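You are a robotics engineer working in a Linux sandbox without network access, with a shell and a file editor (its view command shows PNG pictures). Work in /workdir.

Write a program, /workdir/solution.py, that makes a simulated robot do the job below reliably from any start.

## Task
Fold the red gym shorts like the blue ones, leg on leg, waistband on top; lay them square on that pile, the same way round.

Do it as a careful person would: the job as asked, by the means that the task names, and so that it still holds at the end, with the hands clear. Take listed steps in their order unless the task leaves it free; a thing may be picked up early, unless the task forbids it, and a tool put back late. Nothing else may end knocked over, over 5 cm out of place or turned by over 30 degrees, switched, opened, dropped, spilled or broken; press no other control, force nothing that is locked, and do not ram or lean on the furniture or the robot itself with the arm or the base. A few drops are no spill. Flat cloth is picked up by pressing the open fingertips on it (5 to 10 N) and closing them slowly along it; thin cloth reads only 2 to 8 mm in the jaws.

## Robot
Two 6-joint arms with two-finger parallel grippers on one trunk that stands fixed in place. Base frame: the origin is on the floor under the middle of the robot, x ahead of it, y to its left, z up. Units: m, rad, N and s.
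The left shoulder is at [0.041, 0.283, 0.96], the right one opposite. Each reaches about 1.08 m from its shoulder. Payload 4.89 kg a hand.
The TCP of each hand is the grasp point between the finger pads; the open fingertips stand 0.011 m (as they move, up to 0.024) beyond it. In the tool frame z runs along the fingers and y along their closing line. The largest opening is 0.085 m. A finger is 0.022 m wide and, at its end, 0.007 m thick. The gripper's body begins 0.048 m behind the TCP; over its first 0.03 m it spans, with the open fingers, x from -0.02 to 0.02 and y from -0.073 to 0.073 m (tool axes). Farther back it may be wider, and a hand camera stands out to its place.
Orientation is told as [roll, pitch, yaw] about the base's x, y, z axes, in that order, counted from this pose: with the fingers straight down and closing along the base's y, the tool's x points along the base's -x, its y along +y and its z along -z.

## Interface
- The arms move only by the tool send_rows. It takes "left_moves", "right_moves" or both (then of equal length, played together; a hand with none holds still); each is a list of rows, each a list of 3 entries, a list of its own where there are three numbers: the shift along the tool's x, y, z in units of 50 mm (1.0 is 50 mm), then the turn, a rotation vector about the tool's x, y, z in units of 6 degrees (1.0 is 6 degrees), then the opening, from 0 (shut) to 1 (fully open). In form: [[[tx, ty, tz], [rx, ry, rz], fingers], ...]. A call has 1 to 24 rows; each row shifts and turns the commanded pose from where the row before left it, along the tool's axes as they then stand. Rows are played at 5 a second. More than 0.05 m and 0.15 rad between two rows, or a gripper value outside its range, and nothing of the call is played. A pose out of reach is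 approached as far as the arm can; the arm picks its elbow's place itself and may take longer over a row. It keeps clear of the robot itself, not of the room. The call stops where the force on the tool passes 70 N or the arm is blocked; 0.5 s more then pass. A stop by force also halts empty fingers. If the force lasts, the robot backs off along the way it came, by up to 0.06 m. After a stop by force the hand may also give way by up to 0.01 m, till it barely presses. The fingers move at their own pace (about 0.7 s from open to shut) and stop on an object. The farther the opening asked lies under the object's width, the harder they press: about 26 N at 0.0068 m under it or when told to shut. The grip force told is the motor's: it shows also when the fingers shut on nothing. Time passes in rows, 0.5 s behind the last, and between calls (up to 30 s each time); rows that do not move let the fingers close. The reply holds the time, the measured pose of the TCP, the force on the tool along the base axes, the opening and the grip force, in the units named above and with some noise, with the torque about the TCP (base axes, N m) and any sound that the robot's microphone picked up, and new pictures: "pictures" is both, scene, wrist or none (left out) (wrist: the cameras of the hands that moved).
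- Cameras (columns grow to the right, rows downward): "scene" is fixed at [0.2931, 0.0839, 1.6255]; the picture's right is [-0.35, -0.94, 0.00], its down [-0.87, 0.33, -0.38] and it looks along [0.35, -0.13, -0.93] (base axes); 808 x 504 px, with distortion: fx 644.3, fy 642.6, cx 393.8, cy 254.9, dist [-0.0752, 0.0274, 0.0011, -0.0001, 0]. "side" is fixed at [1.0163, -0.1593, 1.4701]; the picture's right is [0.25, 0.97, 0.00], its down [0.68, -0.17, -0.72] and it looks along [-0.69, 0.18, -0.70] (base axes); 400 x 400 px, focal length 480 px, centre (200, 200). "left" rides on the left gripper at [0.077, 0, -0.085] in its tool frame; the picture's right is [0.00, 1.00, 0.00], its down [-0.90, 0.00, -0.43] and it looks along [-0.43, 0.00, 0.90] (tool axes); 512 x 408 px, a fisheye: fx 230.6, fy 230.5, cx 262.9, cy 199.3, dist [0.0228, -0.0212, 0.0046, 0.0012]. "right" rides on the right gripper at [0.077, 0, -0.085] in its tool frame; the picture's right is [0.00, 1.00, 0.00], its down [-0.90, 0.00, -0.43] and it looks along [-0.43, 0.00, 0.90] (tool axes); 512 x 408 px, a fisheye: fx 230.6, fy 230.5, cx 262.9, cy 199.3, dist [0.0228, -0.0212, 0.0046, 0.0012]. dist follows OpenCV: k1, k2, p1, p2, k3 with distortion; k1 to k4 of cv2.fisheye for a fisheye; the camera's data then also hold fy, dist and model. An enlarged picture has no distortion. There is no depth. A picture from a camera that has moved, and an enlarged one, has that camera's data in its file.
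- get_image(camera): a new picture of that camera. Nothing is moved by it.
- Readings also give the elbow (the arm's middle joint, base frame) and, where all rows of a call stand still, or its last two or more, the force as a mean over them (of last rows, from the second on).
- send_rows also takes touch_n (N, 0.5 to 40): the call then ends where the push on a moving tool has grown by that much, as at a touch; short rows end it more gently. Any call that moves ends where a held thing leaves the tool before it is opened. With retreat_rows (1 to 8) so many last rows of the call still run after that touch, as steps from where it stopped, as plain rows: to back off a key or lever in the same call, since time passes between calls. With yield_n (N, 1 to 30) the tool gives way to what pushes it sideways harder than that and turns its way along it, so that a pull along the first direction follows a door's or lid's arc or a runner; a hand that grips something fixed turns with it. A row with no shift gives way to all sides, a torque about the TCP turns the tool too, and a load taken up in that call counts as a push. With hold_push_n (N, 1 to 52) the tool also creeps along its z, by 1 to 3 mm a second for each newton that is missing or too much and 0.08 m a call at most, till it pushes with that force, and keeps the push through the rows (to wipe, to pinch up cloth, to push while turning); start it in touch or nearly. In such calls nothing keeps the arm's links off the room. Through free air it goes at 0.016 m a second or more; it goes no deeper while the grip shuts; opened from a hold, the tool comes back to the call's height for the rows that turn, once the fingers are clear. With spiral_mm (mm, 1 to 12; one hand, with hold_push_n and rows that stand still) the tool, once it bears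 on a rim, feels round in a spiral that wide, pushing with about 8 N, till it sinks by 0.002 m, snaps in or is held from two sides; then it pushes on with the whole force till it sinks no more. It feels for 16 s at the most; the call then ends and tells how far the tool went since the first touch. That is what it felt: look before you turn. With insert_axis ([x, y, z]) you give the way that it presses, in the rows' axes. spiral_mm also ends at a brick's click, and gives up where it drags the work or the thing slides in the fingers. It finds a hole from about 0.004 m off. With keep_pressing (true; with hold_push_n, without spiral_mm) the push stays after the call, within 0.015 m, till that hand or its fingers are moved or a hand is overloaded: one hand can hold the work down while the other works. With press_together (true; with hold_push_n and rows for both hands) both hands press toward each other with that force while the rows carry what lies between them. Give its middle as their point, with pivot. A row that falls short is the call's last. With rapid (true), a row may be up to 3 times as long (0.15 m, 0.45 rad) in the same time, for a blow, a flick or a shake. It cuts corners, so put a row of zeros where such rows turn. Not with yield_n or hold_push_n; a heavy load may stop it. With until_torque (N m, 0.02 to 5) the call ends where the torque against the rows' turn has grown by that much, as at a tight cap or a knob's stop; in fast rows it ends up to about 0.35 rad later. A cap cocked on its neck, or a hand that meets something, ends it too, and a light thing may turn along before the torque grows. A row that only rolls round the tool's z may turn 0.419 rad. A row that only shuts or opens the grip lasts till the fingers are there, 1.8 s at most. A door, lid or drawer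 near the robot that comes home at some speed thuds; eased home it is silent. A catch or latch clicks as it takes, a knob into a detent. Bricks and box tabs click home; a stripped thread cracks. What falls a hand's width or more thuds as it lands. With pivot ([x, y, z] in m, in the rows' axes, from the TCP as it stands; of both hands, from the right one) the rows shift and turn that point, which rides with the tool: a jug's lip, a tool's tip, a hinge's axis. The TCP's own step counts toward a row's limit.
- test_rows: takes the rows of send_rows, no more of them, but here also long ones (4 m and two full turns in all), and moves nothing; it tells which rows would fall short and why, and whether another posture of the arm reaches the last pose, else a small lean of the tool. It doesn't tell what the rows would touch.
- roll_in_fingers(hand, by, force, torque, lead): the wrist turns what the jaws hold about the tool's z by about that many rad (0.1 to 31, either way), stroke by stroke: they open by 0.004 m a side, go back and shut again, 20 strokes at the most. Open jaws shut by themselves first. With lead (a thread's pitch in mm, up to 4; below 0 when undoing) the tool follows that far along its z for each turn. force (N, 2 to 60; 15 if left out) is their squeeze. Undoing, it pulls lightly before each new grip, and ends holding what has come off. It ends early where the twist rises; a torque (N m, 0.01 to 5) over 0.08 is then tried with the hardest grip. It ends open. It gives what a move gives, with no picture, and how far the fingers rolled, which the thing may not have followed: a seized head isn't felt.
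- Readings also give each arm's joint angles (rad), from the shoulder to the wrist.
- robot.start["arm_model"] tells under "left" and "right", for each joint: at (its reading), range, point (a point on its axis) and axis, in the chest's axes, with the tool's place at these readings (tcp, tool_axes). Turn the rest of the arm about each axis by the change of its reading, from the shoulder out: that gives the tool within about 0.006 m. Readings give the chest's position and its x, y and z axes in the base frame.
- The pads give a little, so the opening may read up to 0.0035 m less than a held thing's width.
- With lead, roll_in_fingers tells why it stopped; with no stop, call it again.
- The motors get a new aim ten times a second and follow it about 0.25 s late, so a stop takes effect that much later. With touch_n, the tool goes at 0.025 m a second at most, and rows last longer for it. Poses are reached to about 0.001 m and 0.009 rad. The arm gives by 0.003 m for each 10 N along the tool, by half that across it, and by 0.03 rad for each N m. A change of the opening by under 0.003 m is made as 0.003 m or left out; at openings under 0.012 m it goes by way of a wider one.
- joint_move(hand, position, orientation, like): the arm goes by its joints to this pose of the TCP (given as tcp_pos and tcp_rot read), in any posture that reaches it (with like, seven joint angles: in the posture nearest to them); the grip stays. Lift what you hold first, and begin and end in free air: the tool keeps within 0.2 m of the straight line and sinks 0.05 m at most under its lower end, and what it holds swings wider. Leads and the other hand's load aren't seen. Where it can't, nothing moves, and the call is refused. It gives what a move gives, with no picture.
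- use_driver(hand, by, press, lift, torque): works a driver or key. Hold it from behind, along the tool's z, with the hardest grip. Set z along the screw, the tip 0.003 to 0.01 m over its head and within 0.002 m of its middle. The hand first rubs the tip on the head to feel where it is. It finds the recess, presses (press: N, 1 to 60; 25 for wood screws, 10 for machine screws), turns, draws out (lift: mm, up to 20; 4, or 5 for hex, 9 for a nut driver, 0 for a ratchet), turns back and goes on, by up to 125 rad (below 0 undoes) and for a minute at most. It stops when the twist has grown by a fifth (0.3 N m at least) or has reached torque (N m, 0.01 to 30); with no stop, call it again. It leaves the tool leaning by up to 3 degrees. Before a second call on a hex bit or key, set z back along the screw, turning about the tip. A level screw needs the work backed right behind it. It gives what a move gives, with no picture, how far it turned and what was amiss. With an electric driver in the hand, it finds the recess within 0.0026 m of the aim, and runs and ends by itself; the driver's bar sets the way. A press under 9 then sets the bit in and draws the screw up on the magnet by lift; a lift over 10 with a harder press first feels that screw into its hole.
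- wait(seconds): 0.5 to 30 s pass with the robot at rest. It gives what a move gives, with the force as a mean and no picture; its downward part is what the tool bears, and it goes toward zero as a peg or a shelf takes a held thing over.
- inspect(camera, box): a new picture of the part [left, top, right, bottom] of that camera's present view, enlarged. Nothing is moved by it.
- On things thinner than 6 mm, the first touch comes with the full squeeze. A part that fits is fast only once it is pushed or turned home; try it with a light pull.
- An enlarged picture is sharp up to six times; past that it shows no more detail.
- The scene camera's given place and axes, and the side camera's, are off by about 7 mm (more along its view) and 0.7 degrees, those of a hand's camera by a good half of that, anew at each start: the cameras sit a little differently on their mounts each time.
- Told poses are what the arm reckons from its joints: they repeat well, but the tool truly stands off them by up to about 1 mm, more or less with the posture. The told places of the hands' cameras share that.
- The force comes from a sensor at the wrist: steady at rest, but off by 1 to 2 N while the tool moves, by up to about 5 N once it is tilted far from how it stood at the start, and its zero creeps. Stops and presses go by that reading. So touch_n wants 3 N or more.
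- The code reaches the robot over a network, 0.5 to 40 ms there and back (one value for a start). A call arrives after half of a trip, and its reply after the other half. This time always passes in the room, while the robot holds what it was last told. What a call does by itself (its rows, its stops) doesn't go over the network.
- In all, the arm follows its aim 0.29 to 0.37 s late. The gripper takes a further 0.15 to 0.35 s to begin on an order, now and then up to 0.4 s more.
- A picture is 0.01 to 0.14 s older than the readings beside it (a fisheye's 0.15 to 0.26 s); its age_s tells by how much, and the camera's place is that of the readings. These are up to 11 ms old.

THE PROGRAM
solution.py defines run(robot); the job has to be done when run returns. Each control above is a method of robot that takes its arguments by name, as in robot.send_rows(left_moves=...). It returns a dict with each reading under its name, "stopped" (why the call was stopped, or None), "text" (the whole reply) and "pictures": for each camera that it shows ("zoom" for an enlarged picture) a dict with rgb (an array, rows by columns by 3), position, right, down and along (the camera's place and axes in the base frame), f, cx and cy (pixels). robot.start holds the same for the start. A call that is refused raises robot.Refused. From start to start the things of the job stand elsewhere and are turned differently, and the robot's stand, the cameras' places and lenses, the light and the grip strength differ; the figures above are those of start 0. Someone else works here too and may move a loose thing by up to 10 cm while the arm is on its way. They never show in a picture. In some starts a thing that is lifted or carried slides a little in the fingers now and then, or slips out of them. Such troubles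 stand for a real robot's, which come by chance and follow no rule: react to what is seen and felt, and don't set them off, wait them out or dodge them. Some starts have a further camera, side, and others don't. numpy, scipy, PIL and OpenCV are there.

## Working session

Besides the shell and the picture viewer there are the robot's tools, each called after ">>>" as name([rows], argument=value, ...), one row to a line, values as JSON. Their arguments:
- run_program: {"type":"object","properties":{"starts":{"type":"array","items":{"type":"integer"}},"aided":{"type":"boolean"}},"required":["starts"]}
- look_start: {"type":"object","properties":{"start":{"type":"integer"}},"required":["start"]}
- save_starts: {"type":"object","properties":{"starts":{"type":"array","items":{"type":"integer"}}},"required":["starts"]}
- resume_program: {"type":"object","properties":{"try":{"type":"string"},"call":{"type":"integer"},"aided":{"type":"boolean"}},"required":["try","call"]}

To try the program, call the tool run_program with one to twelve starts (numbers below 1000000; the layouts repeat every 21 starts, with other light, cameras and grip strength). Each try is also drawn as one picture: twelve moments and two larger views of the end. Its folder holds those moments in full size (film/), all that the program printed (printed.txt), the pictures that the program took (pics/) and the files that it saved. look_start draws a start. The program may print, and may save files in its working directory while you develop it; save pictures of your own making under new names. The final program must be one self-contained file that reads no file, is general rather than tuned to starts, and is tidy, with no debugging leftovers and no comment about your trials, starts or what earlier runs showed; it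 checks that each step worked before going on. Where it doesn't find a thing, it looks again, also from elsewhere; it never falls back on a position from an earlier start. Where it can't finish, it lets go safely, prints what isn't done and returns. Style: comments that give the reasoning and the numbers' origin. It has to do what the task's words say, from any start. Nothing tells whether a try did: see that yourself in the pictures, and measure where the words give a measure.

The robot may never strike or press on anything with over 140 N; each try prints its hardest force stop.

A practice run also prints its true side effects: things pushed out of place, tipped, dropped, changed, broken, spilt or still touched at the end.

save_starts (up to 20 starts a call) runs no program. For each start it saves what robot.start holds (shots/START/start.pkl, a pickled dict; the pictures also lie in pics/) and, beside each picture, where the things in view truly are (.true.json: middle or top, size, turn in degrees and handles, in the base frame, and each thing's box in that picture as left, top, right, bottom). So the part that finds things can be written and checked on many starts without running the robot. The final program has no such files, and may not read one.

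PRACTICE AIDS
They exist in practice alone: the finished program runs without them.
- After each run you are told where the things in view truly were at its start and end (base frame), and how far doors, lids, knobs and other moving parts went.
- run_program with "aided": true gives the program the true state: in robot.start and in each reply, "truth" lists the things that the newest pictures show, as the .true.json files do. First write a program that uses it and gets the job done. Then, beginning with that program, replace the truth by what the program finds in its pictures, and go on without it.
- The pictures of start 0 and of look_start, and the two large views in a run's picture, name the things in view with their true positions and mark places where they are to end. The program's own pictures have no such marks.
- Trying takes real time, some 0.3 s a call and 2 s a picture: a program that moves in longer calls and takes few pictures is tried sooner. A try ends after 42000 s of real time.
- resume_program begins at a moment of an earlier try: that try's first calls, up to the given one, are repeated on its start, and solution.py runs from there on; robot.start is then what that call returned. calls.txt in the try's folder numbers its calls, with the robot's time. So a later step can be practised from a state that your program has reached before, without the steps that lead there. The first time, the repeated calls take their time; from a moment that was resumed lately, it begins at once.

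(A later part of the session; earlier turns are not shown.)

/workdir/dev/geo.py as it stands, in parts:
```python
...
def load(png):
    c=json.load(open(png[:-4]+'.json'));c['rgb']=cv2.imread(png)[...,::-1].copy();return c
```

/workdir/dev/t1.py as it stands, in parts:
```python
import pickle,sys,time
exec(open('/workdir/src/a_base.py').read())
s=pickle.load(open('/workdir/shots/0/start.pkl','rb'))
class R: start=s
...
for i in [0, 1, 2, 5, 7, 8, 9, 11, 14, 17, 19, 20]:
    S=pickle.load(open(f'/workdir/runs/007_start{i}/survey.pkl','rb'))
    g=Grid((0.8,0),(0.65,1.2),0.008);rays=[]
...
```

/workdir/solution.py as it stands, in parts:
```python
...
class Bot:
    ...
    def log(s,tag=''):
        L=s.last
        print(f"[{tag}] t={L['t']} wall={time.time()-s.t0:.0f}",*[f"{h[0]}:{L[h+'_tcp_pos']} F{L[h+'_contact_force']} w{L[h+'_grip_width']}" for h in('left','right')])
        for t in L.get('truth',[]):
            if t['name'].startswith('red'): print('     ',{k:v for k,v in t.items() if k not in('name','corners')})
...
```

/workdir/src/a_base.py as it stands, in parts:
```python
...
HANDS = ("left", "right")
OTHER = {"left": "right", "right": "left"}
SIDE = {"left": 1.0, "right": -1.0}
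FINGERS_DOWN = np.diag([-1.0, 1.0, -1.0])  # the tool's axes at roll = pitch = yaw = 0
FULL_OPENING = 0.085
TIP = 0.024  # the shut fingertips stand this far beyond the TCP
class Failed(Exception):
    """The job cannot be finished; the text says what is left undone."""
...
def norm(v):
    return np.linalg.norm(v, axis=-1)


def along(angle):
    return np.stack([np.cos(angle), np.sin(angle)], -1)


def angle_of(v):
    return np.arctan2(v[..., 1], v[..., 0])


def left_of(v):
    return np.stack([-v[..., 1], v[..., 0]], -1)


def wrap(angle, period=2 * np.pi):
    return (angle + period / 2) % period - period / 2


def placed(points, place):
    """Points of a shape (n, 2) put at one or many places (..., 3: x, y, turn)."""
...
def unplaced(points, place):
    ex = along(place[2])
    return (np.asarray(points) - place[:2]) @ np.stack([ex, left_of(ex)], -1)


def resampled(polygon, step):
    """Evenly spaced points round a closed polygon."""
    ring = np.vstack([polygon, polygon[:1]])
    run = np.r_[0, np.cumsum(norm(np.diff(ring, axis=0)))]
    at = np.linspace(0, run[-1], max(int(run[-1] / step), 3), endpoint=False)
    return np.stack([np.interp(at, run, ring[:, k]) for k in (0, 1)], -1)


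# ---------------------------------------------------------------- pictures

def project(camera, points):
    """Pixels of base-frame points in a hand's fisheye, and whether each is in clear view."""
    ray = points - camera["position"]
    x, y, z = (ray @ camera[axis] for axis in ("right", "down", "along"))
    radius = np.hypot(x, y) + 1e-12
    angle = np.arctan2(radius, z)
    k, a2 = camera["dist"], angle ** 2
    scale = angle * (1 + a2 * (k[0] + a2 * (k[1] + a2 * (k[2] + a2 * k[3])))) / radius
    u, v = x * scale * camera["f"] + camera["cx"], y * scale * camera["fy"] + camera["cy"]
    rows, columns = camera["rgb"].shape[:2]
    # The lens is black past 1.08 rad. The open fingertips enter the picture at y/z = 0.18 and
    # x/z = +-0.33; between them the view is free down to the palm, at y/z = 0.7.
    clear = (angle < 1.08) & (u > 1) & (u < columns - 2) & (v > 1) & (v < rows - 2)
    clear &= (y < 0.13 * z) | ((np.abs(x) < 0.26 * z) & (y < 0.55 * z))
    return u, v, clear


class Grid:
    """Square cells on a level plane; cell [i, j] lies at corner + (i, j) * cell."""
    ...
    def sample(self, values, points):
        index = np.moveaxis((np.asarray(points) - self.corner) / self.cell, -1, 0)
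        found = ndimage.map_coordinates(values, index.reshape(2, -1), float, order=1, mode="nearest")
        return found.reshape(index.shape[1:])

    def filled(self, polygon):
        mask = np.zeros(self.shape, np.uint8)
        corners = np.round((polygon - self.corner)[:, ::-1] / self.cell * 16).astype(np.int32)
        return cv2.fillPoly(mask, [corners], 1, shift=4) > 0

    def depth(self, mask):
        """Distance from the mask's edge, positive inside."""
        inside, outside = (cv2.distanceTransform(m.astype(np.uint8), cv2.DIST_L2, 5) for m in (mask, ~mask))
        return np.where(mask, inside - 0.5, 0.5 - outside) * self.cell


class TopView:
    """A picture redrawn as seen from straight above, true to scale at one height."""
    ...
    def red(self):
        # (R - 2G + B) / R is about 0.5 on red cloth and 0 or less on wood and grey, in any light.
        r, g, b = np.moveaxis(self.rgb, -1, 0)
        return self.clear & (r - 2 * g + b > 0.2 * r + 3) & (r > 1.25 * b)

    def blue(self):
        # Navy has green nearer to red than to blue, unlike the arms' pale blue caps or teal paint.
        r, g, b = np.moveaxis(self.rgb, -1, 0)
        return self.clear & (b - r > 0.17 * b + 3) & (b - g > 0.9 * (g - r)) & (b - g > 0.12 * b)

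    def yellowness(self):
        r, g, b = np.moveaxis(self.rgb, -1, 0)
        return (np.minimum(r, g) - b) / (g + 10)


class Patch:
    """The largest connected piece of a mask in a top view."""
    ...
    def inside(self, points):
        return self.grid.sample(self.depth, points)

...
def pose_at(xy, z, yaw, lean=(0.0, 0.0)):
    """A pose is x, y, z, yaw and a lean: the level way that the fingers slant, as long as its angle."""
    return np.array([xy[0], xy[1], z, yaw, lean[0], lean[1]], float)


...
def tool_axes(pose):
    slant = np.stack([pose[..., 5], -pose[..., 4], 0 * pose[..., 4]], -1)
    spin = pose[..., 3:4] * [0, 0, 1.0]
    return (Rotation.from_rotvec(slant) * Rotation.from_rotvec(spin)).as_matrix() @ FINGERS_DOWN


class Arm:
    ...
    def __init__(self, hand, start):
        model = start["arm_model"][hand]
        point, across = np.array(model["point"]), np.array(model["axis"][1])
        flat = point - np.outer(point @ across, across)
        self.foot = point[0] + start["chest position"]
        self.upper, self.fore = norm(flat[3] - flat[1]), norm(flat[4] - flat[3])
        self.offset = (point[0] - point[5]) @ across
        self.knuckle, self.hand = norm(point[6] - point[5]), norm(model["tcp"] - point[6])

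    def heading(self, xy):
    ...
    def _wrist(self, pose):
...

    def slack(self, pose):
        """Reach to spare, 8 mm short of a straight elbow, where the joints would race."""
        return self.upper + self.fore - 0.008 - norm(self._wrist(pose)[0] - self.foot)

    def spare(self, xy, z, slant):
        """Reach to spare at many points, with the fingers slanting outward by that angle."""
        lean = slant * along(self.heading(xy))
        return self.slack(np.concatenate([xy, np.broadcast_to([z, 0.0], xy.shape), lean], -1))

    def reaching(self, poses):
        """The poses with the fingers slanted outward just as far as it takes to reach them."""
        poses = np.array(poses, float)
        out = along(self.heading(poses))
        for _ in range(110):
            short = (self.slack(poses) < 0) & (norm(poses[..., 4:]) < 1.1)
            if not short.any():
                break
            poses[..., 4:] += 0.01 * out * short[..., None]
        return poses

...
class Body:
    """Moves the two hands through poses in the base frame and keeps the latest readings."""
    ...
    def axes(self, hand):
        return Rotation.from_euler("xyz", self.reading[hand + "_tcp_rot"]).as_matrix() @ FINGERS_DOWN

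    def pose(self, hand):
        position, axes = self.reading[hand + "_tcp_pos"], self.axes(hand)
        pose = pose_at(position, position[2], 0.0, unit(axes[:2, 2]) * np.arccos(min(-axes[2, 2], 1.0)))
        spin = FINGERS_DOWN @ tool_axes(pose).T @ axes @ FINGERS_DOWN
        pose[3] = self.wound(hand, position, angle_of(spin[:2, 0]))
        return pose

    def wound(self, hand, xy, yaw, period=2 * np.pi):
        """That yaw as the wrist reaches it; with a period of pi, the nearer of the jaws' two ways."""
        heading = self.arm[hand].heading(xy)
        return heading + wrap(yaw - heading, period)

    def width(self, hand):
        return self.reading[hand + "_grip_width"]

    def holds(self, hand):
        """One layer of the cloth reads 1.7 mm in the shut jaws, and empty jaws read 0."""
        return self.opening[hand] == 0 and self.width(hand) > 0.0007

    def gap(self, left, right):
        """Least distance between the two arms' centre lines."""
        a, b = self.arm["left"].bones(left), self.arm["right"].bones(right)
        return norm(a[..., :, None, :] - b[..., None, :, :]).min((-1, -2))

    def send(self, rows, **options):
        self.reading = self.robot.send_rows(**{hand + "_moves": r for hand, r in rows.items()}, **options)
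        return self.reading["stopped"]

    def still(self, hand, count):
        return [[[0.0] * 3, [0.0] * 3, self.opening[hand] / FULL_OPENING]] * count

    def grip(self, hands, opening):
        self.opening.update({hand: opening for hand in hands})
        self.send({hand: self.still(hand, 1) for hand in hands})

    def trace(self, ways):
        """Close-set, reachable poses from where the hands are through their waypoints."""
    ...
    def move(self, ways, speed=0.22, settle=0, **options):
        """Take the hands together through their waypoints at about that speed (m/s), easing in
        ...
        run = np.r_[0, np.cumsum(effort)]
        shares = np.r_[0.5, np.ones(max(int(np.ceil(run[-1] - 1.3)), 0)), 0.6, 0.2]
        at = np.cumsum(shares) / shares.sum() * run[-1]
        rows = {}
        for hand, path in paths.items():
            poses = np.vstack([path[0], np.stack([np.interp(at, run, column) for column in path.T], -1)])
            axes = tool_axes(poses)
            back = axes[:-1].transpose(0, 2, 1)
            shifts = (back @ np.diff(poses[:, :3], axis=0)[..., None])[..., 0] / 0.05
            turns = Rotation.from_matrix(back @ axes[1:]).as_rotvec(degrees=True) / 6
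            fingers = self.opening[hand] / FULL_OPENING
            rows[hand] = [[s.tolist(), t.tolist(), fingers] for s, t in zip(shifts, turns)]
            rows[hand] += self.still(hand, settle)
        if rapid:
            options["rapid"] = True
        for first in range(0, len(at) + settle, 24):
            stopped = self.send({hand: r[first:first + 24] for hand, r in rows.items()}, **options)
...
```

View /workdir/pics/a.png

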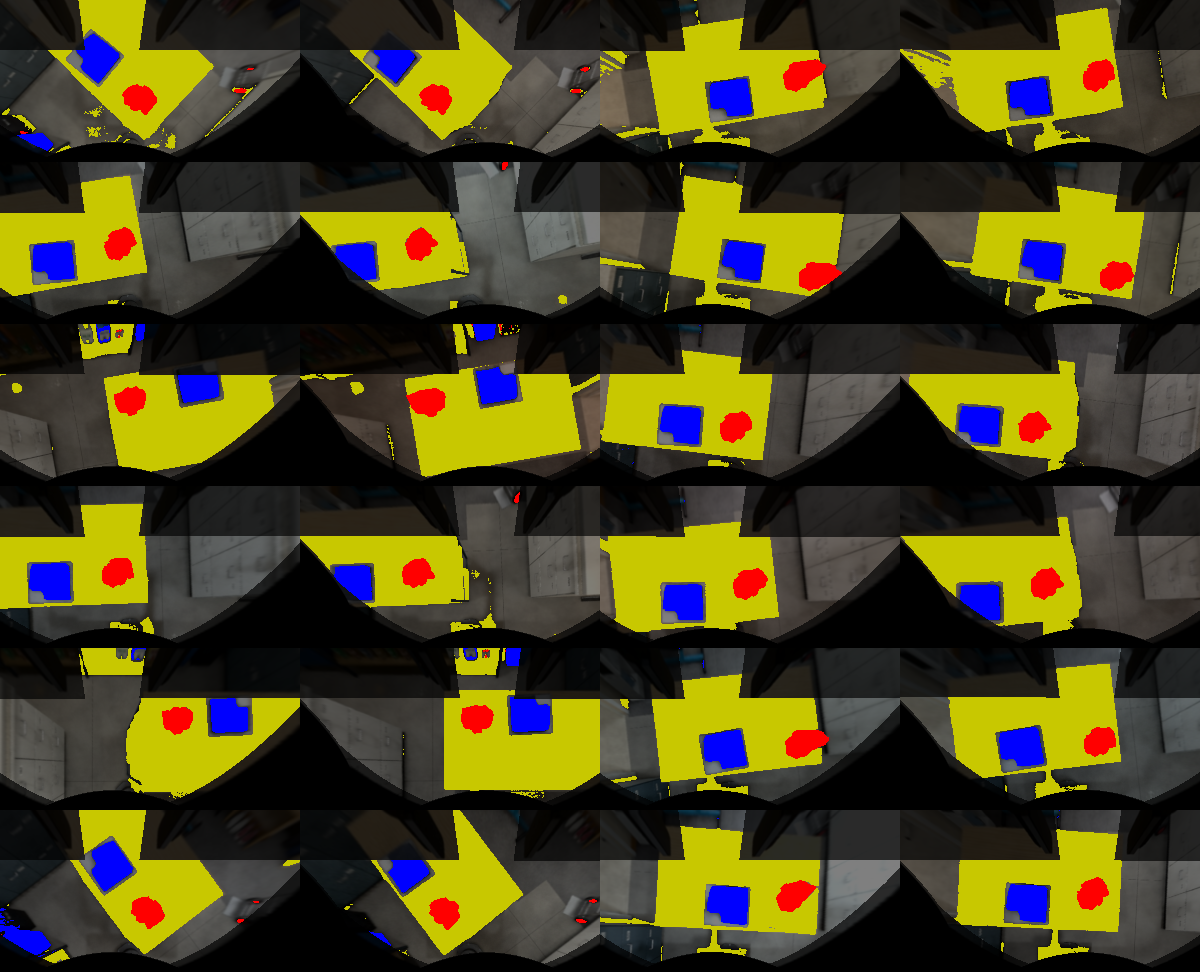

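```bash
cd /workdir; python - <<'E'
import re
s=open('src/a_base.py').read()
s=s.replace('''        self.knuckle, self.hand = norm(point[6] - point[5]), norm(model["tcp"] - point[6])
''','''        self.knuckle, to_tcp = np.abs(np.array(model["axis"][5:]) @ (model["tcp"] - point[5]))
        self.hand = to_tcp + TIP
        self.span = self.upper + self.fore - 0.008  # short of a straight elbow, where the joints race
''')
a=s.index('    def slack(self');b=s.index('    def reaching(')
s=s[:a]+'''    def slack(self, pose):
        """Reach to spare in a pose."""
        return self.span - norm(self._wrist(pose)[0] - self.foot)

    def spare(self, xy, z, slant):
        """Level reach to spare at many points, with the fingers slanting outward by that angle."""
        rise = z + self.hand * np.cos(slant) - self.knuckle * np.sin(slant) - self.foot[2]
        out = np.sqrt(self.span ** 2 - rise ** 2) + self.hand * np.sin(slant) + self.knuckle * np.cos(slant)
        return np.hypot(out, self.offset) - norm(xy - self.foot[:2])

'''+s[b:]
s=s.replace('''    """A pose is x, y, z, yaw and a lean: the level way that the fingers slant, as long as its angle."""''','''    """A pose is x, y, z of the shut fingertips, a yaw and a lean (the level way that the fingers
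    slant, as long as the slant's angle)."""''')
s=s.replace('''        position, axes = self.reading[hand + "_tcp_pos"], self.axes(hand)
''','''        axes = self.axes(hand)
        position = self.reading[hand + "_tcp_pos"] + TIP * axes[:, 2]
''')
s=s.replace('''np.diff(poses[:, :3], axis=0)[..., None]''','''np.diff(poses[:, :3] - TIP * axes[:, :, 2], axis=0)[..., None]''')
open('src/a_base.py','w').write(s)
E
cat > src/b_bench.py <<'E'


# ---------------------------------------------------------------- table, eyes and fingers

PINCH_OPENING = 0.036  # gathers a pleat 18 mm high, about half the length of a finger pad
HOVER = 0.14  # fingertips this far over the table clear the crumpled shorts (0.11 m high)
ARM_GAP = 0.17  # between the arms' centre lines: two wrists of 0.06 m radius and some air


class Bench:
    """Knows the table and the pile on it; looks at the cloth, pinches it up and lets it go."""

    def __init__(self, robot):
        self.robot, self.body = robot, Body(robot)
        self.arm = self.body.arm
        self.lens = {hand: self._in_tool_frame(hand, robot.start["pictures"][hand]) for hand in HANDS}
        self.map = Grid((0.8, 0.0), (0.65, 1.2), 0.008)  # all that the arms can reach
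        self.top = None  # the table's height

    def _in_tool_frame(self, hand, camera):
        axes = self.body.axes(hand)
        lens = dict(camera, **{axis: camera[axis] @ axes for axis in ("right", "down", "along")})
        lens["position"] = (camera["position"] - self.body.reading[hand + "_tcp_pos"]) @ axes
        return lens

    def picture(self, hand):
        return self.robot.get_image(camera=hand)["pictures"][hand]

    # ---- moving about

    def rest(self, hand):
        return pose_at((0.42, 0.58 * SIDE[hand]), self.top + 0.4, 0.0)

    def clash(self, ways):
        """Whether the arms would come too near to each other on these ways."""
        paths = self.body.trace(ways)
        left, right = (paths[hand][::4] if hand in ways else self.body.pose(hand)[None] for hand in HANDS)
        gaps = self.body.gap(left, right)
        return gaps.min() < min(ARM_GAP, gaps[0], gaps[-1]) - 0.01

    def travel(self, goals, settle=0):
        """Bring empty hands to their goals. An idle hand that is in the way goes to rest."""
        ways = {hand: [goal] for hand, goal in goals.items()}
        if self.clash(ways):
            empty = [hand for hand in HANDS if not self.body.holds(hand)]
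            aside = {hand: [self.rest(hand)] for hand in empty}
            if self.clash({**aside, **ways}):
                self.body.move(aside, speed=0.45)
            else:
                ways = {**aside, **ways}
        self.body.move(ways, speed=0.45, settle=settle)
        return all(norm(self.body.pose(hand)[:3] - goal[:3]) < 0.015 for hand, goal in goals.items())

    # ---- looking

    def viewpoint(self, points, hands):
        """The hand and pose that see all these points of the table from the nearest and steepest."""
        middle = (points.min(0) + points.max(0)) / 2
        spots = np.c_[points, np.full(len(points), self.top)]
        best = (np.inf, None, None)
        for hand in hands:
            heading = self.arm[hand].heading(middle)
            back, ahead, height, turn, slant = (a.reshape(-1, 1) for a in np.meshgrid(
                (0, 0.08, 0.16, 0.26), (-0.04, 0.02, 0.08), np.arange(HOVER, 0.7, 0.06),
                np.linspace(-1.5, 1.5, 7), (0, 0.2, 0.4)))
            yaw = heading + turn
            xy = middle - back * along(heading) + ahead * along(yaw[:, 0])
            poses = np.hstack([xy, self.top + height, yaw, slant * along(heading)])
            poses = poses[(self.arm[hand].slack(poses) > 0) & (poses[:, 0] > 0.35)]
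            if not len(poses):
                continue
            axes = tool_axes(poses)
            tcp = poses[:, :3] - TIP * axes[:, :, 2]
            clear = project(self.lens[hand], (spots - tcp[:, None]) @ axes)[2]
            eye = tcp + axes @ self.lens[hand]["position"] - [*middle, self.top]
            now = self.body.pose(hand)
            cost = 20 * (1 - clear.mean(1)) + eye[:, 2] + norm(eye[:, :2]) / eye[:, 2]
            cost += 0.1 * norm(poses[:, :3] - now[:3]) + 0.02 * np.abs(poses[:, 3] - now[3])
            if self.body.holds(OTHER[hand]):
                pair = {hand: poses, OTHER[hand]: self.body.pose(OTHER[hand])[None]}
                cost += 200 * np.maximum(ARM_GAP + 0.03 - self.body.gap(**pair), 0)
            if cost.min() < best[0]:
                best = (cost.min(), hand, poses[np.argmin(cost)])
        return best[1:]

    def view(self, points, margin, height=0.004):
        """A top view, by an empty hand's camera, of these points and a margin round them."""
        ring = (np.reshape(points, (-1, 1, 2)) + margin * along(np.arange(8) * np.pi / 4)).reshape(-1, 2)
        ring = resampled(cv2.convexHull(ring.astype(np.float32))[:, 0].astype(float), 0.05)
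        hand, pose = self.viewpoint(ring, [hand for hand in HANDS if not self.body.holds(hand)])
        if hand is None:
            raise Failed("the shorts lie where no hand's camera can get")
        # Two still rows and the call's own 0.5 s cover the arm's lag (0.37 s) and the picture's age (0.26 s).
        self.travel({hand: pose}, settle=2)
        grid = Grid((ring.min(0) + ring.max(0)) / 2, np.ptp(ring, axis=0) / 2 + 0.15, 0.002)
        return TopView(self.picture(hand), grid, self.top + height)

    def find(self, colour, points, margin=0.05, height=0.004):
        """The patch of that colour expected round these points; looks again until it is seen whole."""
        for _ in range(4):
            view = self.view(points, margin, height)
            patch = Patch(view, colour(view) & (self.map.sample(self.table, view.grid.points()) > -0.06))
            if patch.area > 0.015 and patch.whole:
                break
            points, margin = (patch.outline, 0.1) if patch.area > 0.015 else (points, margin + 0.2)
        if patch.area < 0.015:  # a third of what the shorts cover in a tight heap
            raise Failed(f"the {colour.__name__} shorts are not to be seen on the table")
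        return patch

    def survey(self):
        """Find the table, its height, the pile and the red shorts; returns the shorts' outline."""
        for ahead, aside, slant in ((0.56, 0.3, 0.2), (0.75, 0.35, 0.4), (0.5, 0.6, 0.1)):
            height = self.arm["left"].foot[2] + 0.35  # as high as upright fingers get
            self.body.move({hand: [pose_at((ahead, aside * SIDE[hand]), height, 0.0, (slant, 0.0))]
                            for hand in HANDS}, speed=0.45, settle=2)
            cameras = [self.picture(hand) for hand in HANDS]
            views = [TopView(camera, self.map, height - 0.55) for camera in cameras]
            heaps = [Patch(view, view.red()) for view in views]
            if min(heap.area for heap in heaps) > 0.015:
                break
        else:
            raise Failed("the red shorts are not to be seen; nothing is folded")
        # The two sight lines to the heap cross a little above the table; a touch then gives its height.
        rays = [np.r_[heap.middle, view.height] - view.eye for heap, view in zip(heaps, views)]
        lengths = np.linalg.lstsq(np.stack([rays[0], -rays[1]], 1), views[1].eye - views[0].eye, rcond=None)[0]
        self.top = (views[0].eye + lengths[0] * rays[0])[2] - 0.02
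        self.feel_table(self.chart(cameras))
        return self.chart(cameras).outline

    def chart(self, cameras):
        """Map the table top and its part that the tray leaves free; returns the red patch."""
        views = [TopView(camera, self.map, self.top) for camera in cameras]
        seen = views[0].clear | views[1].clear

        def agreed(masks):
            """What both cameras put at the same place lies at the table's height."""
            return seen & np.all([mask | ~view.clear for mask, view in zip(masks, views)], 0)

        heap = Patch(views[0], agreed([view.red() for view in views]))
        tops = []
        for view in views:
            beside = view.clear & ~view.red() & (heap.depth < -0.02) & (heap.depth > -0.1)
            hue, light = view.yellowness(), view.rgb[..., 0]
            wood = (hue > 0.6 * np.median(hue[beside])) & (light > 0.6 * np.median(light[beside]))
            tops.append(wood | view.red())
        wood = Patch(views[0], ndimage.binary_opening(agreed(tops), iterations=3))
        table = self.map.filled(cv2.convexHull(wood.outline.astype(np.float32))[:, 0])
        self.table = self.map.depth(table)
        pile = Patch(views[0], agreed([view.blue() for view in views]) & (self.table > -0.1))
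        if pile.area < 0.015:
            raise Failed("the blue pile is not to be seen; nothing is folded")
        self.keep_off(pile)
        return heap

    def keep_off(self, pile):
        self.pile = pile
        tray = self.map.filled(cv2.boxPoints(cv2.minAreaRect(pile.outline.astype(np.float32))))
        self.free = np.minimum(self.table, -self.map.depth(tray) - 0.025)  # the tray's rim stands out by 25 mm

    def room(self, points):
        """How far inside the free part of the table the points lie."""
        return self.map.sample(self.free, points)

    def spare(self, hand, points, height=0.0, slant=0.45):
        """Room for a hand over these points: within its reach and 0.33 m clear of the trunk's axis."""
        return np.minimum(self.arm[hand].spare(points, self.top + height, slant), points[..., 0] - 0.33)

    def nearest_hand(self, point):
        return min(HANDS, key=lambda hand: norm(point - self.arm[hand].foot[:2]))

    def feel_table(self, heap):
        hand, points = self.nearest_hand(heap.middle), self.map.points()
        clearance = np.minimum.reduce([self.free, -heap.depth, self.spare(hand, points, slant=0.0) + 0.05])
        spot = points.reshape(-1, 2)[np.argmax(np.minimum(clearance, 0.12) - 0.05 * norm(points - heap.middle))]
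        yaw = self.arm[hand].heading(spot)
        self.body.opening[hand] = PINCH_OPENING
        self.travel({hand: pose_at(spot, self.top + HOVER, yaw)})
        self.body.move({hand: [pose_at(spot, self.top + 0.04, yaw)]})
        if not self.body.move({hand: [pose_at(spot, self.top - 0.07, yaw)]}, touch_n=5):
            raise Failed("the table is not where it was seen; nothing is folded")
        self.top = self.body.pose(hand)[2] + 0.002  # part-open fingers are 2 mm shorter than shut ones
        self.body.move({hand: [pose_at(spot, self.top + HOVER, yaw)]}, speed=0.45)

    # ---- pinching

    def pinch_pose(self, hand, point, closing, height=0.0):
        """A pose with both fingertips on the table, closing as nearly along that angle as reach
        allows. They stay level only if the hand slants about its closing line."""
        turn, slant = (a.ravel() for a in np.meshgrid(np.linspace(-1.5, 1.5, 31), np.linspace(-0.6, 0.6, 25)))
        yaw = self.body.wound(hand, point, closing + np.pi / 2 + turn, np.pi)
        poses = np.array([pose_at(point, self.top + height + 0.011 * abs(np.sin(s)), y, s * along(y))
                          for y, s in zip(yaw, slant)])
        short = np.maximum(0.004 - self.arm[hand].slack(poses), 0)
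        return poses[np.argmin(np.abs(turn) + np.abs(slant) + 200 * short)]

    def pinch(self, poses, opening=PINCH_OPENING):
        """Press the open fingertips on the cloth with 7 N and shut them; tells whether all hold it."""
        self.body.opening.update({hand: opening for hand in poses})
        if not self.travel({hand: raised(pose, HOVER) for hand, pose in poses.items()}):
            return False
        if not self.body.move({hand: [raised(pose, 0.008)] for hand, pose in poses.items()}, speed=0.18):
            rows = {hand: self.body.still(hand, 4) for hand in poses}
            self.body.opening.update({hand: 0.0 for hand in poses})
            self.body.send({hand: rows[hand] + self.body.still(hand, 1) for hand in poses}, hold_push_n=7)
        if all(self.body.holds(hand) for hand in poses):
            return True
        self.let_go(poses)
        return False

    def let_go(self, hands, opening=PINCH_OPENING):
        self.body.grip(hands, opening)
        poses = {hand: self.body.pose(hand) for hand in hands}
        self.body.move({hand: [raised(pose, max(self.top + HOVER - pose[2], 0.03))] for hand, pose in poses.items()})


def raised(pose, by):
    return pose + [0, 0, by, 0, 0, 0]


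def lack(have, want):
    """A cost that grows with the square of what is missing."""
    return np.maximum(want - have, 0) ** 2
E
cat > src/c_open.py <<'E'


# ---------------------------------------------------------------- opening the shorts out

HANG = 0.72  # the longest way through the cloth, corner to corner


class Job:
    def __init__(self, robot):
        self.bench = Bench(robot)
        self.body = self.bench.body
        self.cloth = None

    def look(self, points, margin=0.05):
        self.cloth = self.bench.find(TopView.red, points, margin)
        return self.cloth

    def places(self):
        """Places (x, y, turn) all over the free table, for the planners to choose from."""
        points = self.bench.map.points()[::3, ::3].reshape(-1, 2)
        points = points[self.bench.room(points) > 0.03]
        turns = np.arange(36) * np.pi / 18
        return np.c_[np.repeat(points, len(turns), 0), np.tile(turns, len(points))]

    def pinch_corner(self, hand, corner):
        inward = self.cloth.inward(corner)
        pose = self.bench.pinch_pose(hand, corner + 0.026 * inward, angle_of(left_of(inward)))
        return self.bench.pinch({hand: pose})

    def trail(self, holder, taker):
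        """Hang the cloth from one hand and draw it out on the table, so that the corner that hung
        lowest lies bare at the far end, where the taker reaches it. Returns the trail's place."""
        bench, length = self.bench, 0.46
        places = self.places()
        tail, end = places[:, :2], placed((length, 0), places)
        cost = lack(bench.room(placed([(0, 0), (0.15, 0), (0.3, 0)], places)), 0.18).sum(1)
        cost += lack(bench.room(end), 0.16 if taker == holder else 0.0)
        cost += 20 * (lack(bench.spare(holder, tail, HANG, 1.0), 0.03) + lack(bench.spare(holder, end, 0.3), 0.03))
        cost += 5 * lack(bench.spare(taker, placed([(0, 0), (0.15, 0)], places)), 0.13).sum(1)
        cost += 0.001 * norm(tail - self.body.pose(holder)[:2])
        if taker != holder:
            cost += 0.1 * lack(SIDE[holder] * np.sin(places[:, 2]), 0.5)
        place = places[np.argmin(cost)]
        start, tail, end = self.body.pose(holder), place[:2], placed((length, 0), place)
        self.body.move({holder: [raised(start, 0.3), pose_at(tail, bench.top + HANG, start[3])]}, settle=2)
        if self.body.holds(holder):
            way = [pose_at(end, bench.top + 0.3, start[3])]
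            self.body.move({holder: way + [raised(way[0], -0.16)] * (taker == holder)})
        return place

    def take_tail(self, hand, place):
        """Pinch the corner at the far end of a trail."""
        view = self.bench.view(placed([(0, 0), (0.2, 0)], place), 0.14)
        self.cloth = Patch(view, view.red())
        if self.cloth.area < 0.005:
            return False
        corners = np.array([point for point, _ in self.cloth.corners()])
        return self.pinch_corner(hand, corners[np.argmin(unplaced(corners, place)[:, 0])])

    def plan_spread(self, span, depth, shape, again):
        """Where to end a two-handed drag along the place's x, and on which side (+1: its y) the left
        hand is. The cloth's shape should lie on the free table, and both hands reach the points again."""
        bench, places = self.bench, self.places()
        common = lack(bench.room(placed(shape, places)), 0.06).sum(1)
        costs = []
        for side in (1, -1):
            cost = common.copy()
            for hand in HANDS:
                y = side * SIDE[hand] * span / 2
                first, last = placed((-depth - 0.04, y), places), placed((0, y), places)
                cost += 10 * (lack(bench.spare(hand, first, depth, 1.0), 0.01) + lack(bench.room(last), 0.04))
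                cost += 10 * lack(bench.spare(hand, last), 0.02) + 0.2 * lack(bench.spare(hand, last), 0.12)
                cost += lack(bench.spare(hand, placed(again, places)), 0.04).sum(1)
            costs.append(cost + 0.1 * lack(side * np.cos(places[:, 2]), 0.35))
        k, i = np.unravel_index(np.argmin(costs), (2, len(places)))
        print("spread plan", places[i].round(3), (1, -1)[k], np.min(costs))
        return places[i], (1, -1)[k]

    def pair(self, place, side, span, x, height):
        """Both hands' poses on a line across a place, turned as that line has turned."""
        now = {hand: self.body.pose(hand) for hand in HANDS}
        turn = wrap(place[2] + side * np.pi / 2 - angle_of(now["left"] - now["right"]))
        poses = {}
        for hand in HANDS:
            xy = placed((x, side * SIDE[hand] * span / 2), place)
            heading = self.body.arm[hand].heading(xy)
            poses[hand] = pose_at(xy, self.bench.top + height, np.clip(now[hand][3] + turn, heading - 2.6, heading + 2.6))
        return poses

    def carry(self, *stops, **options):
        stopped = self.body.move({hand: [stop[hand] for stop in stops] for hand in stops[0]}, **options)
        return all(self.body.holds(hand) for hand in stops[0])

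    def span(self):
        return norm(self.body.pose("left")[:3] - self.body.pose("right")[:3])

    def spread(self, depth, shape, again, stretch):
        span = self.span()
        place, side = self.plan_spread(0.66 if stretch else span, depth, shape, again)
        now = {hand: self.body.pose(hand) for hand in HANDS}
        up = {hand: raised(pose, self.bench.top + 0.3 - pose[2]) for hand, pose in now.items()}
        self.carry(up, self.pair(place, side, span - 0.01, -depth - 0.04, depth + 0.04), settle=2)
        if stretch:
            self.carry(self.pair(place, side, HANG + 0.05, -depth - 0.04, depth + 0.04), touch_n=4)
            span = self.span() - 0.01
            print("taut at", span + 0.01)
        self.carry(self.pair(place, side, span - 0.005, -0.04, 0.05), self.pair(place, side, span - 0.005, 0, 0.01), speed=0.2)
        self.bench.let_go(HANDS)
        self.look(placed(shape, place))
        return place
E
cat > dev/rec.py <<'E'


# ======== dev recorder (not part of the final program)
import os, pickle, sys, time, traceback
class Rec:
    def __init__(s, robot):
        s.r=robot; s.start=robot.start; s.Refused=robot.Refused; s.n=0; s.t0=time.time(); s.T=None; s.all={}
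        os.makedirs('my',exist_ok=True); s.note(robot.start)
        pickle.dump(robot.start,open('my/start.pkl','wb'))
    def note(s,o):
        for t in o.get('truth',[]) or []:
            if t['name'].startswith('red'): s.T=t
    def __getattr__(s,name):
        def f(**k):
            s.n+=1
            o=getattr(s.r,name)(**k); s.note(o)
            st='>'.join(x.name for x in traceback.extract_stack()[:-1] if x.filename.endswith('solution.py') and x.name not in('run','send','move','main','<listcomp>'))
            opt={a:b for a,b in k.items() if not a.endswith('_moves')}
            if name=='send_rows':
                hs=[h for h in HANDS if h+'_moves' in k]
                print(f"#{s.n} t={o['t']} w={time.time()-s.t0:.0f} {st} n={len(k[hs[0]+'_moves'])} {opt or ''}",*[f"{h[0]}{np.round(o[h+'_tcp_pos'],3).tolist()} F{o[h+'_contact_force']} w{o[h+'_grip_width']}" for h in hs],('STOP '+o['stopped'][:110]) if o['stopped'] else '')
                extra=[l for l in o['text'].split('\n') if not l.startswith(('t:','left_','right_','chest','left joints','right joints','stopped'))]
                if extra: print('    EXTRA',extra)
            else: print(f"#{s.n} {name} {st} {opt}")
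            if o.get('pictures'):
                pickle.dump(dict(pictures=o['pictures'],truth=o.get('truth'),stack=st),open(f'my/{s.n:03d}.pkl','wb'))
                if o.get('truth') and s.T: print('    TRUE',s.T['own_corners'],s.T['neck'],s.T['lies_open'],s.T['top_z'])
            sys.stdout.flush()
            return o
        return f
def run(robot):
    keep=sys.stdout; sys.stdout=open('log.txt','w')
    try: main(Rec(robot))
    except Exception: traceback.print_exc(file=sys.stdout); print('CRASH',traceback.format_exc()[-300:],file=keep)
    finally: sys.stdout.flush(); sys.stdout=keep
START=int(os.getcwd().split('start')[-1].split('_')[0]) if 'start' in os.getcwd() else 0
E
cat > dev/e4.py <<'E'

def main(robot):
    j=Job(robot);b=j.bench
    j.look(b.survey());print('top',b.top)
    c=j.cloth.corners()[0][0];h=b.nearest_hand(j.cloth.middle)
    if not j.pinch_corner(h,c): print('no pinch');return
    p=j.trail(h,h);b.let_go([h])
    if not j.take_tail(h,p): print('no tail');return
    p=j.trail(h,OTHER[h])
    if not j.take_tail(OTHER[h],p): print('no tail 2');return
    j.spread(0.42,[(0,.33),(0,-.33),(-.25,.2),(-.25,-.2),(-.42,.1),(-.42,-.1)],[(-.4,0)],True)
    C=np.array(robot.T['own_corners'])[:,:2]
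    pairs=[(0,3),(1,2),(2,3)]
    sc=[max(j.cloth.inside(C[list(q)])) for q in pairs];print('depths',j.cloth.inside(C))
    ok=[q for q,s in zip(pairs,sc) if s<0.012] or [pairs[int(np.argmin(sc))]]
    q=max(ok,key=lambda q:norm(C[q[0]]-C[q[1]])/(0.4 if q==(2,3) else 0.49));print('pair',q)
    P=C[list(q)];P=np.array([p+0.03*j.cloth.inward(p) for p in P])
    opts=[]
    for a in (P,P[::-1]):
        poses={hh:b.pinch_pose(hh,pp,angle_of(left_of(P[0]-P[1]))) for hh,pp in zip(HANDS,a)}
        opts.append((min(j.body.gap(**poses)-ARM_GAP,*[b.spare(hh,pp,slant=0.6) for hh,pp in zip(HANDS,a)]),poses))
    s,poses=max(opts,key=lambda o:o[0]);print('assign',s)
    if not b.pinch(poses): print('no pinch 3');return
    if q==(2,3): j.spread(0.5,[(0,.2),(0,-.2),(-.25,.3),(-.25,-.3),(-.48,.3),(-.48,-.3)],[(-.25,0)],False)
    else: j.spread(0.58,[(0,.25),(0,-.25),(-.35,.28),(-.35,-.28),(-.58,.15),(-.58,-.15)],[(-.3,0)],False)
E
cat src/a_base.py src/b_bench.py src/c_open.py dev/rec.py dev/e4.py > solution.py
cat > dev/fake.py <<'E'
"""Kinematic stand-in for the robot: textured table, no cloth physics. Catches crashes and bad rows."""
import pickle,numpy as np,cv2,sys,os,time
from scipy.spatial.transform import Rotation as Ro
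class Fake:
    class Refused(Exception):pass
    def __init__(s,i,G):
        s.G=G;S=pickle.load(open(f'/workdir/runs/007_start{i}/survey.pkl','rb'))[0]
        s.start=dict(S);s.start['arm_model']=pickle.load(open('/workdir/shots/0/start.pkl','rb'))['arm_model']
        s.grid=G['Grid']((0.8,0),(0.8,1.3),0.003);c=S['truth'][0]['centre']
        s.tex=G['TopView'](S['pictures']['left' if c[1]>-0.1 and i!=7 else 'right'],s.grid,0.75).rgb
        s.p={h:np.array(S[h+'_tcp_pos']) for h in G['HANDS']};s.R={h:Ro.from_euler('xyz',S[h+'_tcp_rot']).as_matrix()@G['FINGERS_DOWN'] for h in s.p}
        s.w={h:0.085 for h in s.p};s.t=0
        s.cam={h:{k:((S['pictures'][h][k]-(s.p[h] if k=='position' else 0))@s.R[h]) for k in('position','right','down','along')} for h in s.p}
        s.body=G['Body'](s)
    def reply(s,st=None,pics={}):
        o=dict(stopped=st,text='t:',t=round(s.t,1),pictures=pics,truth=s.start['truth'])
        for h in s.p:
            o[h+'_tcp_pos']=s.p[h].round(4).tolist();o[h+'_tcp_rot']=Ro.from_matrix(s.R[h]@s.G['FINGERS_DOWN']).as_euler('xyz').round(3).tolist()
            o[h+'_grip_width']=round(s.w[h],4);o[h+'_contact_force']=[0,0,0]
        return o
    def send_rows(s,**k):
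        hs=[h for h in s.p if h+'_moves' in k];n=len(k[hs[0]+'_moves']);assert 1<=n<=24 and all(len(k[h+'_moves'])==n for h in hs)
        m=3 if k.get('rapid') else 1;s.t+=0.5+n/5;worst=1;gap=1
        for i in range(n):
            for h in hs:
                t,r,g=k[h+'_moves'][i];t=np.array(t)*.05;r=np.radians(r)*6
                assert np.linalg.norm(t)<=.05*m and np.linalg.norm(r)<=.15*m and 0<=g<=1,(t,r,g)
                s.p[h]=s.p[h]+s.R[h]@t;s.R[h]=s.R[h]@Ro.from_rotvec(r).as_matrix();s.w[h]=max(g*.085,.003)
                if k.get('touch_n') and s.p[h][2]<0.772: s.p[h][2]=0.772;return s.reply('touch')
                if s.p[h][2]<0.765: print('LOW!',s.p[h])
            s.body.reading=s.reply()
            worst=min(worst,*[s.body.arm[h].slack(s.body.pose(h)) for h in hs]);gap=min(gap,s.body.gap(s.body.pose('left'),s.body.pose('right')))
            if k.get('touch_n') and len(hs)==2 and np.linalg.norm(s.p['left']-s.p['right'])>0.62: return s.reply('touch')
        if worst<-0.006 or gap<0.15: print('WARN slack %.3f gap %.3f'%(worst,gap))
        return s.reply()
    def get_image(s,camera):
        h=camera;c=dict(s.start['pictures'][h])
        for k,v in s.cam[h].items(): c[k]=s.R[h]@v+(s.p[h] if k=='position' else 0)
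        v,u=np.indices((408,512));x=(u-c['cx'])/c['f'];y=(v-c['cy'])/c['fy'];td=np.hypot(x,y)+1e-9;th=td.copy();k=c['dist']
        for _ in range(4): a=th*th;th=td/(1+a*(k[0]+a*(k[1]+a*(k[2]+a*k[3]))))
        d=(np.sin(th)*x/td)[...,None]*c['right']+(np.sin(th)*y/td)[...,None]*c['down']+np.cos(th)[...,None]*c['along']
        P=c['position'][:2]+d[...,:2]*((c['position'][2]-.75)/np.maximum(-d[...,2],.01))[...,None]
        q=((P-s.grid.corner)/s.grid.cell).astype(np.float32)
        im=cv2.remap(s.tex,q[...,1],q[...,0],1).astype(np.uint8);o=c['rgb'];m=(o.max(2)<70)&(v>230);im[m]=o[m];c['rgb']=im
        return s.reply(pics={h:c})
if __name__=='__main__':
    os.makedirs('/tmp/fk',exist_ok=True);os.chdir('/tmp/fk')
    G={};exec(compile(open('/workdir/solution.py').read(),'solution.py','exec'),G)
    for i in map(int,sys.argv[1:]):
        t=time.time();G['run'](Fake(i,G));print('==',i,round(time.time()-t,1),flush=True);os.system("grep -v '^#\\|TRUE' log.txt; grep '^#.* t=' log.txt|tail -1|cut -c1-40")
E
python dev/fake.py 0 1 2 5 7 8 9 11 14 17 19 20
```

```text
== 0 0.9
top 0.75
spread plan [0.894 0.216 0.349] 1 0.0030393735649147206
taut at 0.7013080706793556
depths [ 0.08436013  0.01059016  0.00010334 -0.00568107]
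pair (2, 3)
assign -0.10713008874599053
WARN slack 0.015 gap 0.063
WARN slack 0.125 gap 0.063
WARN slack 0.146 gap 0.063
spread plan [0.87  0.144 1.047] 1 0.00776816234423448
WARN slack 0.000 gap 0.047
WARN slack 0.002 gap 0.092
WARN slack 0.000 gap 0.087
WARN slack 0.002 gap 0.088
WARN slack 0.001 gap 0.088
WARN slack 0.019 gap 0.096
#44 t=85.4 w=1 spread>look>find>view>tra
== 1 1.3
top 0.75
spread plan [ 0.966 -0.168  0.175] 1 0.007615197314464191
taut at 0.631089858894912
depths [ 0.0804019   0.00364365  0.00144447 -0.0031169 ]
pair (2, 3)
assign -0.07184763312562435
WARN slack 0.002 gap 0.098
WARN slack 0.004 gap 0.098
WARN slack 0.006 gap 0.098
spread plan [0.63  0.432 2.094] -1 0.006063230184253069
WARN slack 0.000 gap 0.080
WARN slack 0.001 gap 0.088
WARN slack 0.001 gap 0.069
WARN slack 0.002 gap 0.083
WARN slack 0.001 gap 0.083
WARN slack 0.012 gap 0.097
#50 t=94.3 w=1 spread>look>find>view>tra
== 2 0.8
top 0.75
spread plan [0.918 0.432 0.   ] 1 0.02063678779356841
taut at 0.6368000157035173
depths [ 0.07981526  0.01463675  0.00786841 -0.00045536]
pair (2, 3)
assign -0.06736908866383129
WARN slack 0.000 gap 0.103
WARN slack 0.005 gap 0.102
WARN slack 0.015 gap 0.103
spread plan [0.63  0.48  2.269] -1 0.04956739268922677
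WARN slack 0.000 gap 0.085
WARN slack 0.001 gap 0.093
WARN slack 0.000 gap 0.093
WARN slack 0.000 gap 0.098
WARN slack 0.001 gap 0.098
WARN slack 0.003 gap 0.100
#44 t=85.6 w=1 spread>look>find>view>tra
== 5 0.9
top 0.75
spread plan [ 0.87 -0.36  0.  ] 1 0.0006614894373952881
taut at 0.6998000142897969
depths [ 0.07050105  0.00270758 -0.00154463 -0.00395447]
pair (2, 3)
assign -0.0737016478991907
WARN slack 0.001 gap 0.096
WARN slack 0.005 gap 0.096
WARN slack 0.012 gap 0.096
spread plan [ 0.966 -0.024  6.109] 1 0.0031546117439502034
WARN slack 0.000 gap 0.086
WARN slack 0.055 gap 0.086
WARN slack 0.000 gap 0.086
WARN slack 0.000 gap 0.091
WARN slack 0.001 gap 0.091
WARN slack 0.011 gap 0.098
#47 t=88.6 w=1 spread>look>find>view>tra
== 7 0.9
top 0.75
spread plan [ 0.438 -0.12   3.316] -1 0.0011611086502013586
WARN slack 0.000 gap 0.147
taut at 0.6406678906706715
depths [0.05967006 0.00981047 0.00943314 0.00487413]
pair (2, 3)
assign -0.0713341793955524
WARN slack 0.001 gap 0.099
WARN slack 0.004 gap 0.099
WARN slack 0.010 gap 0.099
spread plan [0.534 0.192 1.92 ] -1 0.0004173263499399261
WARN slack 0.000 gap 0.082
WARN slack 0.001 gap 0.089
WARN slack 0.013 gap 0.048
WARN slack 0.183 gap 0.048
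WARN slack 0.157 gap 0.048
WARN slack 0.002 gap 0.068
#46 t=91.5 w=1 spread>look>find>view>tra
== 8 0.8
top 0.75
spread plan [0.918 0.192 0.175] 1 0.0026051136356899643
taut at 0.6500614509413706
depths [ 0.07126507  0.00979518  0.00213114 -0.00215058]
pair (2, 3)
assign -0.07074927407935583
WARN slack 0.016 gap 0.099
WARN slack 0.189 gap 0.099
WARN slack 0.213 gap 0.099
spread plan [0.966 0.048 5.411] 1 0.0034055461583308655
WARN slack -0.000 gap 0.084
WARN slack 0.002 gap 0.089
WARN slack 0.000 gap 0.089
WARN slack 0.000 gap 0.094
WARN slack 0.000 gap 0.094
WARN slack 0.003 gap 0.091
#44 t=87.6 w=1 spread>look>find>view>tra
== 9 0.8
top 0.75
spread plan [0.942 0.384 0.   ] 1 0.008880305448100988
taut at 0.7019000284940868
depths [0.07400001 0.00781565 0.00710137 0.00287082]
pair (2, 3)
assign -0.0691429474879302
WARN slack 0.001 gap 0.101
WARN slack 0.004 gap 0.101
WARN slack 0.012 gap 0.101
spread plan [0.63  0.48  2.269] -1 0.041239245721268386
WARN slack 0.000 gap 0.088
WARN slack 0.001 gap 0.091
WARN slack 0.000 gap 0.091
WARN slack 0.001 gap 0.096
WARN slack 0.001 gap 0.096
WARN slack 0.003 gap 0.095
#44 t=84.4 w=1 spread>look>find>view>tra
== 11 0.9
top 0.75
spread plan [0.966 0.192 0.   ] 1 0.0015423296746706278
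taut at 0.6282000079592486
depths [0.06418318 0.00231542 0.0047559  0.00407803]
pair (2, 3)
assign -0.07353319444422207
WARN slack 0.017 gap 0.096
WARN slack 0.221 gap 0.096
WARN slack 0.246 gap 0.096
spread plan [ 0.846 -0.072  5.061] 1 0.0005879997788961915
WARN slack 0.001 gap 0.073
WARN slack 0.001 gap 0.085
WARN slack 0.000 gap 0.072
WARN slack 0.000 gap 0.072
WARN slack 0.001 gap 0.070
WARN slack 0.015 gap 0.078
#46 t=86.9 w=1 spread>look>find>view>tra
== 14 0.9
top 0.75
spread plan [ 0.534 -0.312  3.665] -1 0.0015134252654117571
taut at 0.6992837791981337
depths [0.04848077 0.0033045  0.00692466 0.01102382]
pair (2, 3)
assign -0.07489619487816424
WARN slack 0.001 gap 0.095
WARN slack -0.003 gap 0.095
WARN slack -0.003 gap 0.095
spread plan [ 0.87  -0.216  0.175] 1 0.006045058687386439
WARN slack 0.001 gap 0.085
WARN slack 0.001 gap 0.085
WARN slack 0.000 gap 0.085
WARN slack 0.000 gap 0.090
WARN slack 0.000 gap 0.090
WARN slack 0.070 gap 0.096
#45 t=88.3 w=1 spread>look>find>view>tra
== 17 1.1
top 0.75
spread plan [ 0.966 -0.144  0.175] 1 0.0020130368250382918
taut at 0.6365641051771612
depths [ 0.08012164  0.01769772  0.00586038 -0.00552896]
pair (2, 3)
assign -0.06535309389999351
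WARN slack 0.001 gap 0.105
WARN slack 0.004 gap 0.105
WARN slack 0.011 gap 0.105
spread plan [0.606 0.48  2.094] -1 0.008924674280289188
WARN slack 0.000 gap 0.089
WARN slack 0.000 gap 0.095
WARN slack 0.001 gap 0.080
WARN slack 0.001 gap 0.100
WARN slack 0.000 gap 0.100
WARN slack 0.004 gap 0.100
#53 t=98.7 w=1 spread>look>find>view>tra
== 19 0.9
top 0.75
WARN slack 0.000 gap 0.112
spread plan [0.894 0.    0.524] 1 0.003919964842924831
taut at 0.6244965492298576
depths [ 0.08803127  0.01387948  0.00323707 -0.00316437]
pair (2, 3)
assign -0.12251180846937683
WARN slack 0.019 gap 0.047
WARN slack 0.167 gap 0.047
WARN slack 0.190 gap 0.047
spread plan [0.894 0.096 0.698] 1 0.0024906397945257614
WARN slack 0.001 gap 0.047
WARN slack 0.002 gap 0.094
WARN slack 0.000 gap 0.094
WARN slack 0.002 gap 0.097
WARN slack 0.001 gap 0.097
WARN slack 0.013 gap 0.112
#46 t=88.3 w=1 spread>look>find>view>tra
== 20 0.9
top 0.75
spread plan [ 0.966 -0.216  0.175] 1 0.001836853612813253
taut at 0.703164461559314
depths [ 0.07798738  0.00922911  0.00328736 -0.00098852]
pair (2, 3)
assign -0.06974887587470184
WARN slack 0.000 gap 0.100
WARN slack 0.003 gap 0.100
WARN slack 0.014 gap 0.100
spread plan [ 0.726 -0.336  4.538] -1 0.011691860615317438
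WARN slack -0.000 gap 0.078
WARN slack 0.000 gap 0.081
WARN slack 0.000 gap 0.041
WARN slack 0.000 gap 0.059
WARN slack 0.001 gap 0.062
WARN slack 0.009 gap 0.068
WARN slack 0.027 gap 0.060
#47 t=91.6 w=1 spread>look>find>view>tra
```

```bash
cd /workdir; python - <<'E'
s=open('dev/rec.py').read()
s=s.replace("                if o.get('truth') and s.T: print","            if name=='send_rows' and o.get('truth') and s.T: print")
open('dev/rec.py','w').write(s)
E
cat src/a_base.py src/b_bench.py src/c_open.py dev/rec.py dev/e4.py > solution.py; python dev/fake.py 8 | head -3
```

```text
== 8 0.9
top 0.75
spread plan [0.918 0.192 0.175] 1 0.0026051136356899643
cut: write error: Broken pipe
```

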